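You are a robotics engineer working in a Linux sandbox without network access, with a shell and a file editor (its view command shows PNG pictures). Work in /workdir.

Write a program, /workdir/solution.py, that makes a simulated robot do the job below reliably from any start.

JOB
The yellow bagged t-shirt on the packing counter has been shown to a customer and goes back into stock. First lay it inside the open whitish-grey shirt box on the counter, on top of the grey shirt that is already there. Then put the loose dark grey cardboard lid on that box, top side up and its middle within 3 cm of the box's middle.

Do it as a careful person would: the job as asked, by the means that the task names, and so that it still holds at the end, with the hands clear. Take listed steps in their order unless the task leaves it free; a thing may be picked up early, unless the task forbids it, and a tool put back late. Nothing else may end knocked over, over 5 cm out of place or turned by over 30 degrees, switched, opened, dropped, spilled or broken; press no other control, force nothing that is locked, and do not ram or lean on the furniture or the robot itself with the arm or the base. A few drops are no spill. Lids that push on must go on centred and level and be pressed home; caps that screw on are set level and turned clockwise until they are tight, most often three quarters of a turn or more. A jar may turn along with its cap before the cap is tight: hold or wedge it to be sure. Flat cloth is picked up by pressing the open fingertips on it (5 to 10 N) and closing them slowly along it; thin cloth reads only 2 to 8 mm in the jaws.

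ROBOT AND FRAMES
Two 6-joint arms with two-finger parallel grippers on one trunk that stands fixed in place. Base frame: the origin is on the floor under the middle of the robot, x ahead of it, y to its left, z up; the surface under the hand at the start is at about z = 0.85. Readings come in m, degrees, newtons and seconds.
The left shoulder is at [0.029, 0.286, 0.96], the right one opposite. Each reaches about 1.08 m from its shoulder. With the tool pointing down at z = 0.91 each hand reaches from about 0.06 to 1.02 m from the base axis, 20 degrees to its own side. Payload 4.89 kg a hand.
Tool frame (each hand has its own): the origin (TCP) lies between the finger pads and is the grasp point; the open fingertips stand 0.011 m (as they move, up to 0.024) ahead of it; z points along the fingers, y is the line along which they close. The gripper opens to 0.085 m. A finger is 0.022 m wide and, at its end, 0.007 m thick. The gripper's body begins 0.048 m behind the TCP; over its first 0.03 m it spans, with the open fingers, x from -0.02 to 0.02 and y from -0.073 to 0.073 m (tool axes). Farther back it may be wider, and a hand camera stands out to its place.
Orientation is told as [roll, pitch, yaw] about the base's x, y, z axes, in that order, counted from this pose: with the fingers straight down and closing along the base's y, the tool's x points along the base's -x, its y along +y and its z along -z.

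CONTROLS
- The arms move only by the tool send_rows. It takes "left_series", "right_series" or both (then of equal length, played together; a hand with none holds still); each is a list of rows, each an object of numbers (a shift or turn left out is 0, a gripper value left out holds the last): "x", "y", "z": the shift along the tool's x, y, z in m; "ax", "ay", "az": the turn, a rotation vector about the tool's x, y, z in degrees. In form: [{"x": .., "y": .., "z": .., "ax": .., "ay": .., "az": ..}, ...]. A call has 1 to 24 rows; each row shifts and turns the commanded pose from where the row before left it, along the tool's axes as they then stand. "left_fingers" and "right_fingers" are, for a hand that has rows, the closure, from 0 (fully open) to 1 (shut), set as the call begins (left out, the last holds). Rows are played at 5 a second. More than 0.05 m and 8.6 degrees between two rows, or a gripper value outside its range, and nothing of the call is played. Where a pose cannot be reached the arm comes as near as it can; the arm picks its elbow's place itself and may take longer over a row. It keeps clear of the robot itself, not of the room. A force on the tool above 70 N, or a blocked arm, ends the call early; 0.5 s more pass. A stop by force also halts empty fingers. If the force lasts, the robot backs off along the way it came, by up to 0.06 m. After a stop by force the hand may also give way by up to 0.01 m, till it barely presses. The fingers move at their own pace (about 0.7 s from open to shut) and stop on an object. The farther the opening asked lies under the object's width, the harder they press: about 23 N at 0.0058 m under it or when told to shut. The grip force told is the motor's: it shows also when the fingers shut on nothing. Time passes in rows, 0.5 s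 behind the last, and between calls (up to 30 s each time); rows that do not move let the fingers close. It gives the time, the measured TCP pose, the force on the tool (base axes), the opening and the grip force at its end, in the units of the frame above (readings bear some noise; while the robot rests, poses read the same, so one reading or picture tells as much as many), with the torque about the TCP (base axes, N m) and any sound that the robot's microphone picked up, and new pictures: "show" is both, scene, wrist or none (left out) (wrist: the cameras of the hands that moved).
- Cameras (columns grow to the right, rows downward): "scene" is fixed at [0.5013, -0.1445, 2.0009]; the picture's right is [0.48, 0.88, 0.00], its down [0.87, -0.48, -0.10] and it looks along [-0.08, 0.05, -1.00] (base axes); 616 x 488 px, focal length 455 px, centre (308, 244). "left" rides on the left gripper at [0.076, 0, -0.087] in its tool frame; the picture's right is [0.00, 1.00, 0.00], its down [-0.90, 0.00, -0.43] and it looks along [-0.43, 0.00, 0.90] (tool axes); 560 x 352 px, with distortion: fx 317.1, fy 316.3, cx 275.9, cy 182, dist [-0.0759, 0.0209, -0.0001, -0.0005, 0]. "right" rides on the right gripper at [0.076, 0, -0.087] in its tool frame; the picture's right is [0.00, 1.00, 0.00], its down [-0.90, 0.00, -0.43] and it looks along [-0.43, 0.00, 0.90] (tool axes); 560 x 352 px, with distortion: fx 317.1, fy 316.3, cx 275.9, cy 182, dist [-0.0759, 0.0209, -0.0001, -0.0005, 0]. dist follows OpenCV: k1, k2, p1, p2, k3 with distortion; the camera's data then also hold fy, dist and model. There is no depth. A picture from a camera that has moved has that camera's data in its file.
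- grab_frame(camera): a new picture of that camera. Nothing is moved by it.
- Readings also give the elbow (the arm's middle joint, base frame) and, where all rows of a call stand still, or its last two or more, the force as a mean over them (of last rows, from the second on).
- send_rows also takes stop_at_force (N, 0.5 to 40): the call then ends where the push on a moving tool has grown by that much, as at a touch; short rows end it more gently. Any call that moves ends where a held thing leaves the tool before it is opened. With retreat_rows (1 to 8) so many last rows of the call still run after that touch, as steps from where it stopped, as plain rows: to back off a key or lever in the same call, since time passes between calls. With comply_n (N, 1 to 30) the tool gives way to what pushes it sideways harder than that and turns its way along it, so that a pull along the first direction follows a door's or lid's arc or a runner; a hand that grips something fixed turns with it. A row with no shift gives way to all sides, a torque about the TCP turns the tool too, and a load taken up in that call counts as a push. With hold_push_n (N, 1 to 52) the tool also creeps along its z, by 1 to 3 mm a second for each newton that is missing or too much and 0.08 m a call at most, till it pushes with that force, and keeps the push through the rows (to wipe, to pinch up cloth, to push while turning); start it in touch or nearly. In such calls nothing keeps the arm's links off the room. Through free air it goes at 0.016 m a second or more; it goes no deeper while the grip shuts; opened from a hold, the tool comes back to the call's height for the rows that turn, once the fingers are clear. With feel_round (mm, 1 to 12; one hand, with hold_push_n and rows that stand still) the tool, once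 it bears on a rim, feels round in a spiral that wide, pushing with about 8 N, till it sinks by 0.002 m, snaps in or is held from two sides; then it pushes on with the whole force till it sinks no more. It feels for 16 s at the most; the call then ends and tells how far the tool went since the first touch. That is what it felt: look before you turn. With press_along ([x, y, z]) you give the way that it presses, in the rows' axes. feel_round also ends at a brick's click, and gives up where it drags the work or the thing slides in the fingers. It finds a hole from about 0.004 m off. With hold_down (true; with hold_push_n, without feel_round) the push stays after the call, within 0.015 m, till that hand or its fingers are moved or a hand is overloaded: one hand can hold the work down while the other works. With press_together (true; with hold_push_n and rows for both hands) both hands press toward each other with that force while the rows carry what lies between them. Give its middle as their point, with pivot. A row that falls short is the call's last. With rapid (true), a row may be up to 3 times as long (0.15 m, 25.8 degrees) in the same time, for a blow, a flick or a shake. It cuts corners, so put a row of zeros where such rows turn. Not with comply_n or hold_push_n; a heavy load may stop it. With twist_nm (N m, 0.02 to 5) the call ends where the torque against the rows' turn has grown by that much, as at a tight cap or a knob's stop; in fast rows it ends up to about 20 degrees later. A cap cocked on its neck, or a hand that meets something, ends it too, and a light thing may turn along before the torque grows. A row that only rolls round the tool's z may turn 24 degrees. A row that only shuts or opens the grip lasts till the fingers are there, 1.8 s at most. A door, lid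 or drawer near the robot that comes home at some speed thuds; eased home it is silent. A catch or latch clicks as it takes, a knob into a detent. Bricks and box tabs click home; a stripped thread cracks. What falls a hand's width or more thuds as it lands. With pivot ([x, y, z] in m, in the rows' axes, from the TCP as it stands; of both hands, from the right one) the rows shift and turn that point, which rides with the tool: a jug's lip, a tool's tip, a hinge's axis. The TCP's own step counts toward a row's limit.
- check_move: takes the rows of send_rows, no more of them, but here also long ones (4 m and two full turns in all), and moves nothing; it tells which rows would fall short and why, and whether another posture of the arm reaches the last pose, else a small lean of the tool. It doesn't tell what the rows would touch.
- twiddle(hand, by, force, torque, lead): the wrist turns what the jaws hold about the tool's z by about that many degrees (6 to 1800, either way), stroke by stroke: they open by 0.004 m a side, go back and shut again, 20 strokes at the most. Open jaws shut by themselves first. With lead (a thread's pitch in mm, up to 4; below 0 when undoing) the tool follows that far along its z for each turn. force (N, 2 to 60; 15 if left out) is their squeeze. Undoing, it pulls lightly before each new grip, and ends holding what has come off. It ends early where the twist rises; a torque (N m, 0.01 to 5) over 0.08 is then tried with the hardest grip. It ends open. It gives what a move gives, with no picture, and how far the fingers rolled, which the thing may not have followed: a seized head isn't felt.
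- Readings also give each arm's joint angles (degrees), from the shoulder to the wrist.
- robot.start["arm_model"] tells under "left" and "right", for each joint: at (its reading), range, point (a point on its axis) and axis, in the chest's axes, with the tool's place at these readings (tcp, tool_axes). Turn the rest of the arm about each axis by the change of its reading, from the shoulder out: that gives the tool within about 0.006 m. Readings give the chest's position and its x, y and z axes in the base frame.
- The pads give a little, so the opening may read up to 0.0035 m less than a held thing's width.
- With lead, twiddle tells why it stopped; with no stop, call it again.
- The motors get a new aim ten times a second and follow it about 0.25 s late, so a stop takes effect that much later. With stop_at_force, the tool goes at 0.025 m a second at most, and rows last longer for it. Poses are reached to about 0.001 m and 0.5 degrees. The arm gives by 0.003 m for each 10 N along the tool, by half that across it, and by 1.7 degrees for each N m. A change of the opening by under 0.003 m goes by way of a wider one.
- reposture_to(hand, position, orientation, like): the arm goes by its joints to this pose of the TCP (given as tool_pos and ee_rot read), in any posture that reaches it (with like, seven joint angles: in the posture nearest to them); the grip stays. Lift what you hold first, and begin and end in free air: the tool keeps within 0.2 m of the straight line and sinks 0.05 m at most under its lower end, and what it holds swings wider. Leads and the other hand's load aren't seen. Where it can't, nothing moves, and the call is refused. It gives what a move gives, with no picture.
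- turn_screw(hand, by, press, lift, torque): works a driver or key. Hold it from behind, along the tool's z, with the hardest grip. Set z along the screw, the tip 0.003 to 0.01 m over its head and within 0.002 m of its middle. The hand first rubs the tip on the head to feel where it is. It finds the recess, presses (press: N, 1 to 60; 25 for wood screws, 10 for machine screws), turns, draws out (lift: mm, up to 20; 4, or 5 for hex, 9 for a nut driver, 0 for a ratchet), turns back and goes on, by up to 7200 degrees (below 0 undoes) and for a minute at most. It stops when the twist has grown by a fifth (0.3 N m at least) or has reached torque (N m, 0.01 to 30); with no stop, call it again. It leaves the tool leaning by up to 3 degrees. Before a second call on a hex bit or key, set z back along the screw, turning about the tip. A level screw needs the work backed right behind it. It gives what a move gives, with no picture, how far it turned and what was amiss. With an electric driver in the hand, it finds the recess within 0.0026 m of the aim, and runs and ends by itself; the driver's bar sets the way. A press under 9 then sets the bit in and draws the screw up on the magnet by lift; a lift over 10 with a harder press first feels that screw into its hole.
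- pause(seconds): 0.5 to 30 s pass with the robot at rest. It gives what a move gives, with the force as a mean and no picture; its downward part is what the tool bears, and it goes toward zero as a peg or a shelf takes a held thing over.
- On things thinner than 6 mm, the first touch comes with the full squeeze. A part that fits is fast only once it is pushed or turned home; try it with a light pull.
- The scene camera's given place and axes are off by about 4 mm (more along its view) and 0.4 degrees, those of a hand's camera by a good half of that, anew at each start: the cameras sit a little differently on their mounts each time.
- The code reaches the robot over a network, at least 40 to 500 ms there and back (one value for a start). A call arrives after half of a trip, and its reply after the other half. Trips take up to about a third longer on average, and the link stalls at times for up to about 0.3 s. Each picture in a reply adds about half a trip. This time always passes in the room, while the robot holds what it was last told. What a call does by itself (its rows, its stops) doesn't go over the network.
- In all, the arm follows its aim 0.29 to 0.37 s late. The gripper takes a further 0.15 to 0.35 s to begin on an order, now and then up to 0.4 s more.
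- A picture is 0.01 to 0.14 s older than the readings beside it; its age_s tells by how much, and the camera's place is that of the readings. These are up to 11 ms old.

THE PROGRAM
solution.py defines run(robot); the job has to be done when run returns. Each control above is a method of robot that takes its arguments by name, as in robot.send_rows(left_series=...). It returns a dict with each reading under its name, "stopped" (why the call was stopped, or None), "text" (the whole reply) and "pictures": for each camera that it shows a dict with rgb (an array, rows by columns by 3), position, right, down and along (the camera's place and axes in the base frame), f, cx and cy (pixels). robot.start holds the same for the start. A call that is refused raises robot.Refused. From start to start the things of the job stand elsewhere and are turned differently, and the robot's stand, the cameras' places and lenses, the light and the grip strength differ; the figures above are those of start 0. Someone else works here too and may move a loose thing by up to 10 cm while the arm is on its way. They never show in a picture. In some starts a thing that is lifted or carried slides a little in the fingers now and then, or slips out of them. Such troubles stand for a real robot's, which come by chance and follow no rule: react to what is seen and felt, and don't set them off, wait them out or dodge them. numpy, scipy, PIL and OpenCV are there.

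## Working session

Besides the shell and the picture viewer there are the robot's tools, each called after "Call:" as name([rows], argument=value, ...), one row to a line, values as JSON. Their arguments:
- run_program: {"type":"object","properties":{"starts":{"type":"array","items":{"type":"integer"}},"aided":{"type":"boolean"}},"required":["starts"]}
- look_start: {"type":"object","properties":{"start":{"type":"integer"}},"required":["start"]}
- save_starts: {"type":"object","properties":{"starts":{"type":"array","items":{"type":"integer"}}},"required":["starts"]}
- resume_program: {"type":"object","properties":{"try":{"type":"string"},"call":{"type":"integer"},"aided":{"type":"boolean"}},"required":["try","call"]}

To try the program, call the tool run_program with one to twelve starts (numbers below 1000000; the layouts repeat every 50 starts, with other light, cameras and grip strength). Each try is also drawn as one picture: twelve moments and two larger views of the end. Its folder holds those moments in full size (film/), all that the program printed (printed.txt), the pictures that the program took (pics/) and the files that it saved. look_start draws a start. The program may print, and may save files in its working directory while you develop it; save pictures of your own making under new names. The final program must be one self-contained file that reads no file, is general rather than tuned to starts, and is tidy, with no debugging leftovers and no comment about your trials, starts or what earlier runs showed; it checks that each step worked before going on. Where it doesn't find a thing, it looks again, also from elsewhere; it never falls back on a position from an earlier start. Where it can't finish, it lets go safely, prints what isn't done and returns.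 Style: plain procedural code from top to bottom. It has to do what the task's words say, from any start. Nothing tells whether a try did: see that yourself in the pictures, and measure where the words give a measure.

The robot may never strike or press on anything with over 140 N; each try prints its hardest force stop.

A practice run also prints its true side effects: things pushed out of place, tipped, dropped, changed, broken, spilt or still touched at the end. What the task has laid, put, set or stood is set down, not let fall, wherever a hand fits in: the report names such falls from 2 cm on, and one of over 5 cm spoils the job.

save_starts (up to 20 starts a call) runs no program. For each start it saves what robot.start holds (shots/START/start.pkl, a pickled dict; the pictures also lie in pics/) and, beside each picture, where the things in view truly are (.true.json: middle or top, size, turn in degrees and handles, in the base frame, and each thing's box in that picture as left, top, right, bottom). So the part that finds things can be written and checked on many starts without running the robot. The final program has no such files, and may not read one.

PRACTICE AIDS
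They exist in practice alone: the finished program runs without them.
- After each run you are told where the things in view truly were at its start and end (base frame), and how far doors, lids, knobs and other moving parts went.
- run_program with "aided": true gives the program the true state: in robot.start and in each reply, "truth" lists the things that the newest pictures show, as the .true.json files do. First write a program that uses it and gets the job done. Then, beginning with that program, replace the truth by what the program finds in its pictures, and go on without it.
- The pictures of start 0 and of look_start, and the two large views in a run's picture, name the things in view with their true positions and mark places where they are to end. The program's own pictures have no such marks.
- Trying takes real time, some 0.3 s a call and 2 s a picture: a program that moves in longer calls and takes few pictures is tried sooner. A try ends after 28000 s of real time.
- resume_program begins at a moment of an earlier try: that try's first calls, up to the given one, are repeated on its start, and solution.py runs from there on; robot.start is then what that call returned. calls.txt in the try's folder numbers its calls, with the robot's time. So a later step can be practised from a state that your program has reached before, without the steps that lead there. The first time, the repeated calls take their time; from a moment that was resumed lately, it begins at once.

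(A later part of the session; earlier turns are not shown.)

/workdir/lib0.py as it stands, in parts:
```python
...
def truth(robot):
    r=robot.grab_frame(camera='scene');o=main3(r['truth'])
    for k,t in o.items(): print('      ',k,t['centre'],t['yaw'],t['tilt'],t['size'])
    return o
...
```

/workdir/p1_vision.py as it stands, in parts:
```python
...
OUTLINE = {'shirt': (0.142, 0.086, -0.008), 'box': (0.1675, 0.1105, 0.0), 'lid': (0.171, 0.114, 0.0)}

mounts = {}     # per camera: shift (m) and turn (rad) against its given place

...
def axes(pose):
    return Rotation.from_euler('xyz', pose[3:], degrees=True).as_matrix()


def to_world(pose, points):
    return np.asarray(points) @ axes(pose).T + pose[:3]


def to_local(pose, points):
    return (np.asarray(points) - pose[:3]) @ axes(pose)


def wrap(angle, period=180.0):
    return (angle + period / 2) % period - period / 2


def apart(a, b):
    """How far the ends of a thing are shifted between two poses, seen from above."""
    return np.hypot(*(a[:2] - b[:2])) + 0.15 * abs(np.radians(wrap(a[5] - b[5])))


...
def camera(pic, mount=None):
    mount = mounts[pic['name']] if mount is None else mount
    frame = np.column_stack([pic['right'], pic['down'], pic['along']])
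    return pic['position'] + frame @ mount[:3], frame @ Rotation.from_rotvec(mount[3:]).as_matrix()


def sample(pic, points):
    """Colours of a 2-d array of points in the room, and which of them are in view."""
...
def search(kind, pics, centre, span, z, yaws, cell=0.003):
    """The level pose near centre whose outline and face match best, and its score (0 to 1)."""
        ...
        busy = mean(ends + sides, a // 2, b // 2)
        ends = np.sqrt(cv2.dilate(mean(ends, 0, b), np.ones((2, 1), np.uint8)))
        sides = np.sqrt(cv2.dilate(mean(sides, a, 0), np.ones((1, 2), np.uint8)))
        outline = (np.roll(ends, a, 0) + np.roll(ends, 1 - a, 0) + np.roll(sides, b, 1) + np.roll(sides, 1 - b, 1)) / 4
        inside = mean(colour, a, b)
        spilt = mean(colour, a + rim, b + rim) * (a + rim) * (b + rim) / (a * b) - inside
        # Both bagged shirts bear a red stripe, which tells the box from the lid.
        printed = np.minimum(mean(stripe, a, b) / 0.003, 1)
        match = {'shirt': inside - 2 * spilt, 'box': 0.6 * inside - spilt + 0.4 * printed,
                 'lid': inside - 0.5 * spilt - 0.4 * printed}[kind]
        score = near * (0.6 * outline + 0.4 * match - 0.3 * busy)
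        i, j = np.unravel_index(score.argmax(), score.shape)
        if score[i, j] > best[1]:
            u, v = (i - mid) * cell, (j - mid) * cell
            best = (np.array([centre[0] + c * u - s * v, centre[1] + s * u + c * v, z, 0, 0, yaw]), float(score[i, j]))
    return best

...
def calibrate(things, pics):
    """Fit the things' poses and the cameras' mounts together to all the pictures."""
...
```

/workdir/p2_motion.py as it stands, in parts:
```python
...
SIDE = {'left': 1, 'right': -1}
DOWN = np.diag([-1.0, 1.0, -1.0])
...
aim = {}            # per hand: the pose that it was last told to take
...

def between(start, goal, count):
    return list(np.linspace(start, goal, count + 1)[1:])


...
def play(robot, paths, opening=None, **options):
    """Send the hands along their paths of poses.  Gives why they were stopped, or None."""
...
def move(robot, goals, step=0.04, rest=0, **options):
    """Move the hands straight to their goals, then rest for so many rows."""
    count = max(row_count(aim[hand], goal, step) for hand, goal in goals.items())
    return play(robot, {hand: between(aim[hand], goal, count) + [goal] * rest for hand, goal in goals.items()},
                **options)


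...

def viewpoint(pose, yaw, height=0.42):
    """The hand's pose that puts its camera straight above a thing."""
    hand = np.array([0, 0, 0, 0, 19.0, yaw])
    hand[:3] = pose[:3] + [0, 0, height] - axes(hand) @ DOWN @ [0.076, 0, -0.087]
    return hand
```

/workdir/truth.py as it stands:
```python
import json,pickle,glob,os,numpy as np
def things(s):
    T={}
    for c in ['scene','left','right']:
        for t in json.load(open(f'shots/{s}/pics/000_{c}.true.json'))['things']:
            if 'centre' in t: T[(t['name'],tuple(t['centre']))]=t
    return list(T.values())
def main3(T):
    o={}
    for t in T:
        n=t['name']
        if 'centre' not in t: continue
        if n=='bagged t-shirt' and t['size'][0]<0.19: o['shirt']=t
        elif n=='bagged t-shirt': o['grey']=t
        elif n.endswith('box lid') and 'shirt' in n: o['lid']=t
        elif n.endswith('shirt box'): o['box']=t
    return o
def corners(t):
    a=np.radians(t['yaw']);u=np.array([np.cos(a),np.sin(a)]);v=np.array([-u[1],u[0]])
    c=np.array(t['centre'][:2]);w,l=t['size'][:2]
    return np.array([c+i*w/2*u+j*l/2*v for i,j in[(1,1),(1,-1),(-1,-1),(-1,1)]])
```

```bash
cd /workdir && python3 - <<'EOF'
s=open('p2_motion.py').read()
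old=s[s.index("def viewpoint("):]
new='''def viewpoint(hand, pose, yaw):
    """The hand's pose that puts its camera above a thing, or as nearly so as the arm reaches."""
    goal = np.array([0, 0, 0, 0, 17.0, yaw])
    goal[:3] = pose[:3] + [0, 0, 0.40] - axes(goal) @ DOWN @ [0.076, 0, -0.087]
    while overreach(hand, goal) > -0.01 and goal[0] > 0.3:
        goal[:3] -= [0.01, 0, 0.003]
    return goal
'''
s=s.replace(old,new)
s=s.replace('''def between(start''','''def overreach(hand, pose):
    """How far the arm would have to stretch beyond its easy reach (m)."""
    along = -axes(pose)[:, 2]
    wrist = pose[:3] - 0.242 * along - [0.06, 0.42 * SIDE[hand], 0.96]
    heading = np.arctan2(wrist[1], wrist[0]) + SIDE[hand] * np.arcsin(0.133 / max(np.hypot(*wrist[:2]), 0.133))
    ahead = np.array([np.cos(heading), np.sin(heading), 0])
    lean = np.arctan2(along @ ahead, -along[2])
    return np.hypot(wrist @ ahead - 0.1 * np.cos(lean), wrist[2] - 0.1 * np.sin(lean)) - 0.808


def drawn_in(hand, pose):
    """The pose, shifted level toward the arm's base as far as is needed to reach it."""
    inward = np.array([0.06 - pose[0], 0.42 * SIDE[hand] - pose[1], 0, 0, 0, 0])
    for _ in range(4):
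        pose = pose + inward / np.linalg.norm(inward) * max(overreach(hand, pose), 0)
    return pose


def between(start''')
s=s.replace('''    return play(robot, {hand: between(aim[hand], goal, count) + [goal] * rest for hand, goal in goals.items()},
                **options)''','''    return play(robot, {hand: [drawn_in(hand, pose) for pose in between(aim[hand], goal, count)] + [goal] * rest
                        for hand, goal in goals.items()}, **options)''')
open('p2_motion.py','w').write(s)
EOF
cat > tcal.py <<'EOF'
import pickle,glob,sys,time
import p1_vision as V
from p1_vision import *
import truth
def tp(t): return np.array([*t['centre'][:2],t['foot_top_z'][1],0,0,wrap(t['yaw']-90)])
def sets():
    out=[]
    for f in sorted(glob.glob('runs/006_*/data.pkl')):
        d=pickle.load(open(f,'rb'))
        pics=[dict(x['pic'],name=x['cam'],opening=0.085) for x in d['D']]
        out.append((f.split('/')[1],pics,{k:tp(d['o'][k]) for k in('shirt','box','lid')}))
    for f in sorted(glob.glob('runs/*/survey.pkl')):
        d=pickle.load(open(f,'rb'));o=truth.main3(d['T'])
        out.append((f.split('/')[1],d['pics'],{k:tp(o[k]) for k in('shirt','box','lid')}))
    return out
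TOP={'shirt':0.876,'box':0.935,'lid':0.925}
def err(p,t):
    d=to_local(t,p[:3])*1000
    return f'{d[0]:5.1f}{d[1]:5.1f}{d[2]:5.1f}{wrap(p[5]-t[5]):5.1f}'
if __name__=='__main__':
  for name,pics,T in sets():
    if len(sys.argv)>1 and not any(a in name for a in sys.argv[1:]): continue
    for n in('scene','left','right'): mounts[n]=np.zeros(6)
    t=time.time();things={};out=[]
    for k in TOP:
        p,sc=search(k,[pics[0]],(0.6,0),0.55,TOP[k],np.arange(-90,90,3.),cell=0.004)
        out.append(f"{sc:.2f}/{apart(p,T[k])*1000:3.0f}")
        things[k],sc=search(k,pics[1:],p,0.05,TOP[k],p[5]+np.arange(-6,6.1,1),cell=0.003)
        out.append(f"{sc:.2f}/{apart(things[k],T[k])*1000:3.0f}|")
    t1=time.time();calibrate(things,pics)
    print(name,*out,*[k[0]+err(things[k],T[k]) for k in TOP],f'{t1-t:.1f}+{time.time()-t1:.1f}s')
EOF
python3 tcal.py
```

```text
006_start0 0.81/  9 0.83/  3| 0.66/  9 0.74/ 10| 0.84/  6 0.85/  4| s  1.7  0.6 -2.1  0.1 b -0.1  0.8 -0.1 -0.4 l  0.3  1.4  1.3  0.1 3.6+8.2s
006_start1 0.81/ 11 0.82/  4| 0.81/ 23 0.79/  2| 0.82/ 14 0.82/  4| s  0.7  0.1 -3.2 -0.5 b -0.5  0.1 -0.0 -0.1 l  1.6  0.4  2.0 -0.1 3.8+7.1s
006_start3 0.81/ 13 0.84/  5| 0.81/ 20 0.79/  8| 0.82/  4 0.84/  4| s  0.9 -0.7 -2.9 -0.9 b  0.5 -0.8 -1.7  0.3 l  0.3 -0.2  2.2 -0.0 3.3+7.3s
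006_start5 0.83/ 18 0.85/  1| 0.80/ 13 0.76/  1| 0.87/ 13 0.83/  2| s  1.4 -0.1 -1.4  0.1 b  0.0 -0.1  0.2 -0.2 l -0.9  1.0  1.4  0.3 3.8+8.9s
009_start0 0.81/  9 0.83/  7| 0.65/  9 0.75/ 14| 0.84/  6 0.85/  6| s  0.9  0.5 -0.3  0.2 b  1.7-19.0  2.0 -0.4 l  0.2  0.9 -0.9  0.0 3.4+4.7s
009_start2 0.79/ 29 0.82/  5| 0.65/ 11 0.75/ 18| 0.80/ 12 0.83/  3| s -3.5  1.0 -2.7 -0.4 b 13.6 -1.6  0.0 -0.1 l  0.4 -0.0  3.0  0.2 3.0+4.9s
010_start2 0.79/ 29 0.82/  5| 0.66/ 11 0.75/ 18| 0.80/ 12 0.83/  3| s -3.5  1.1 -2.2 -0.4 b 13.7 -1.6  1.5 -0.1 l  0.2  0.1  1.5  0.1 3.4+4.5s
010_start5 0.83/ 18 0.84/  5| 0.80/ 13 0.76/  7| 0.87/ 13 0.80/  2| s  1.0 -0.6 -1.6  0.3 b  0.1 -0.6 -0.3 -0.0 l -0.4  0.6  1.5  0.2 3.3+5.1s
```

```bash
cd /workdir && cat > rv.py <<'EOF'
from tcal import *
def rectified(kind,pose,pic,res=0.001,m=0.04,edges=None):
    L,W,lift=OUTLINE[kind]
    U=np.arange(-W-m,W+m,res);Vv=np.arange(-L-m,L+m,res)
    P=np.stack([*np.meshgrid(Vv,U),np.full((len(U),len(Vv)),lift)],-1)
    rgb,seen=sample(pic,to_world(pose,P))
    im=(rgb*(0.5+0.5*seen[...,None])).astype(np.uint8).copy()
    k=int(round(m/res))
    for r_ in (k,im.shape[0]-k): im[r_,::10]=(255,0,0)
    for r_ in (k,im.shape[1]-k): im[::10,r_]=(255,0,0)
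    if edges is not None:
        place,frame=camera(pic);eye,rays=to_local(pose,place),edges['rays']@frame.T@axes(pose)
        hits=eye+rays*((lift-eye[2])/rays[:,2:])
        for h in hits: cv2.circle(im,(int(round((h[0]+L+m)/res)),int(round((h[1]+W+m)/res))),1,(0,255,0),-1)
    return im
def sheet(ims,cols,out='/tmp/m.png'):
    H=max(i.shape[0] for i in ims);W=max(i.shape[1] for i in ims)
    S=np.zeros((H*((len(ims)+cols-1)//cols),W*cols,3),np.uint8)
    for k,i in enumerate(ims): S[k//cols*H:k//cols*H+i.shape[0],k%cols*W:k%cols*W+i.shape[1]]=i
    cv2.imwrite(out,S[...,::-1])
if __name__=='__main__':
    for n in('scene','left','right'): mounts[n]=np.zeros(6)
    ims=[]
    for name,pics,T in sets():
        if name in sys.argv[2:]:
            for p in pics: ims.append(rectified(sys.argv[1],T[sys.argv[1]],p))
    sheet(ims,3)
EOF
python3 rv.py box 009_start0 009_start2
```

```text
(no output)
```

View /tmp/m.png

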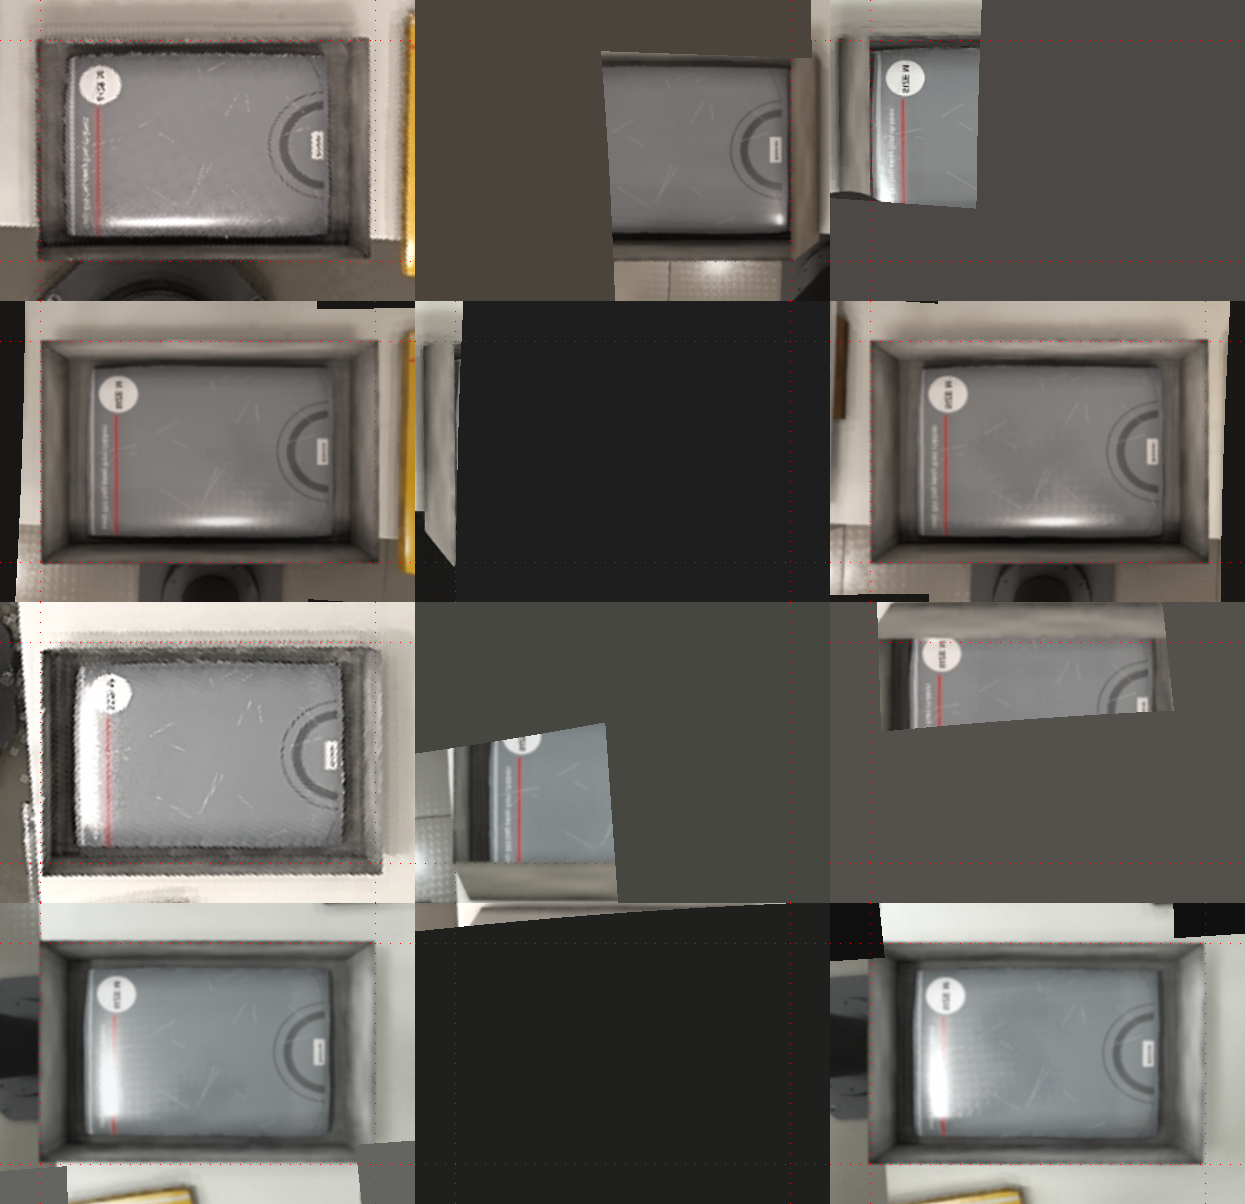

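```bash
cd /workdir && python3 - <<'EOF'
s=open('p1_vision.py').read()
s=s.replace("""        match = {'shirt': inside - 2 * spilt, 'box': 0.6 * inside - spilt + 0.4 * printed,""","""        match = {'shirt': inside - 2 * spilt, 'box': 0.5 * inside - SP * spilt + 0.5 * printed,""")
s=s.replace("mounts = {} ","SP = 0.2\nmounts = {} ")
open('p1_vision.py','w').write(s)
EOF
cat > t2.py <<'EOF'
from tcal import *
for n in('scene','left','right'): mounts[n]=np.zeros(6)
S=sets()
for sp in (1,0.3,0):
    V.SP=sp;out=[]
    for name,pics,T in S:
        k='box'
        p,sc=search(k,[pics[0]],(0.6,0),0.55,TOP[k],np.arange(-90,90,3.),cell=0.004)
        o=f"{sc:.2f}/{apart(p,T[k])*1000:3.0f}:"
        for pic in pics[1:]:
            if np.hypot(*(pic['position']-T[k][:3])[:2])<0.12:
                q,sc=search(k,[pic],p,0.06,TOP[k],p[5]+np.arange(-6,6.1,1),cell=0.002)
                o+=f" {sc:.2f}/{apart(q,T[k])*1000:3.0f}"
        print(sp,name,o)
EOF
python3 t2.py
```

```text
1 006_start0 0.63/  9: 0.64/ 14 0.65/ 38 0.64/ 34 0.65/ 36
1 006_start1 0.81/ 23: 0.78/  4 0.82/  2 0.79/  4 0.78/  3
1 006_start3 0.81/ 20: 0.80/  4 0.81/  4 0.79/  8 0.76/  6
1 006_start5 0.80/ 13: 0.83/  1 0.80/  5 0.82/  2 0.78/  2
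1 009_start0 0.62/  9: 0.77/ 15 0.78/ 15
1 009_start2 0.62/ 11: 0.59/  1 0.60/  1
1 010_start2 0.62/ 11: 0.58/  1 0.59/  1
1 010_start5 0.80/ 13: 0.81/  5 0.80/  5
0.3 006_start0 0.69/  9: 0.67/ 61 0.70/ 38 0.68/ 34 0.69/ 36
0.3 006_start1 0.82/ 23: 0.79/  4 0.84/  2 0.81/  4 0.79/  3
0.3 006_start3 0.84/ 20: 0.82/  4 0.83/  4 0.81/  8 0.77/  6
0.3 006_start5 0.84/ 14: 0.86/  1 0.83/  5 0.84/  2 0.81/  2
0.3 009_start0 0.68/  9: 0.81/ 13 0.81/ 15
0.3 009_start2 0.66/531: 0.43/525 0.43/541
0.3 010_start2 0.66/532: 0.44/527 0.43/540
0.3 010_start5 0.84/ 14: 0.84/  5 0.83/  5
0 006_start0 0.72/  9: 0.70/ 61 0.72/ 38 0.70/ 44 0.71/ 36
0 006_start1 0.83/ 23: 0.80/  4 0.85/  2 0.82/  4 0.80/  3
0 006_start3 0.86/ 20: 0.82/  4 0.84/  4 0.82/  8 0.78/  6
0 006_start5 0.86/ 14: 0.87/  1 0.85/  5 0.85/  2 0.83/  2
0 009_start0 0.71/ 63: 0.82/  0 0.83/  2
0 009_start2 0.69/532: 0.44/525 0.44/540
0 010_start2 0.69/532: 0.45/527 0.44/540
0 010_start5 0.86/ 14: 0.85/  5 0.84/  5
```

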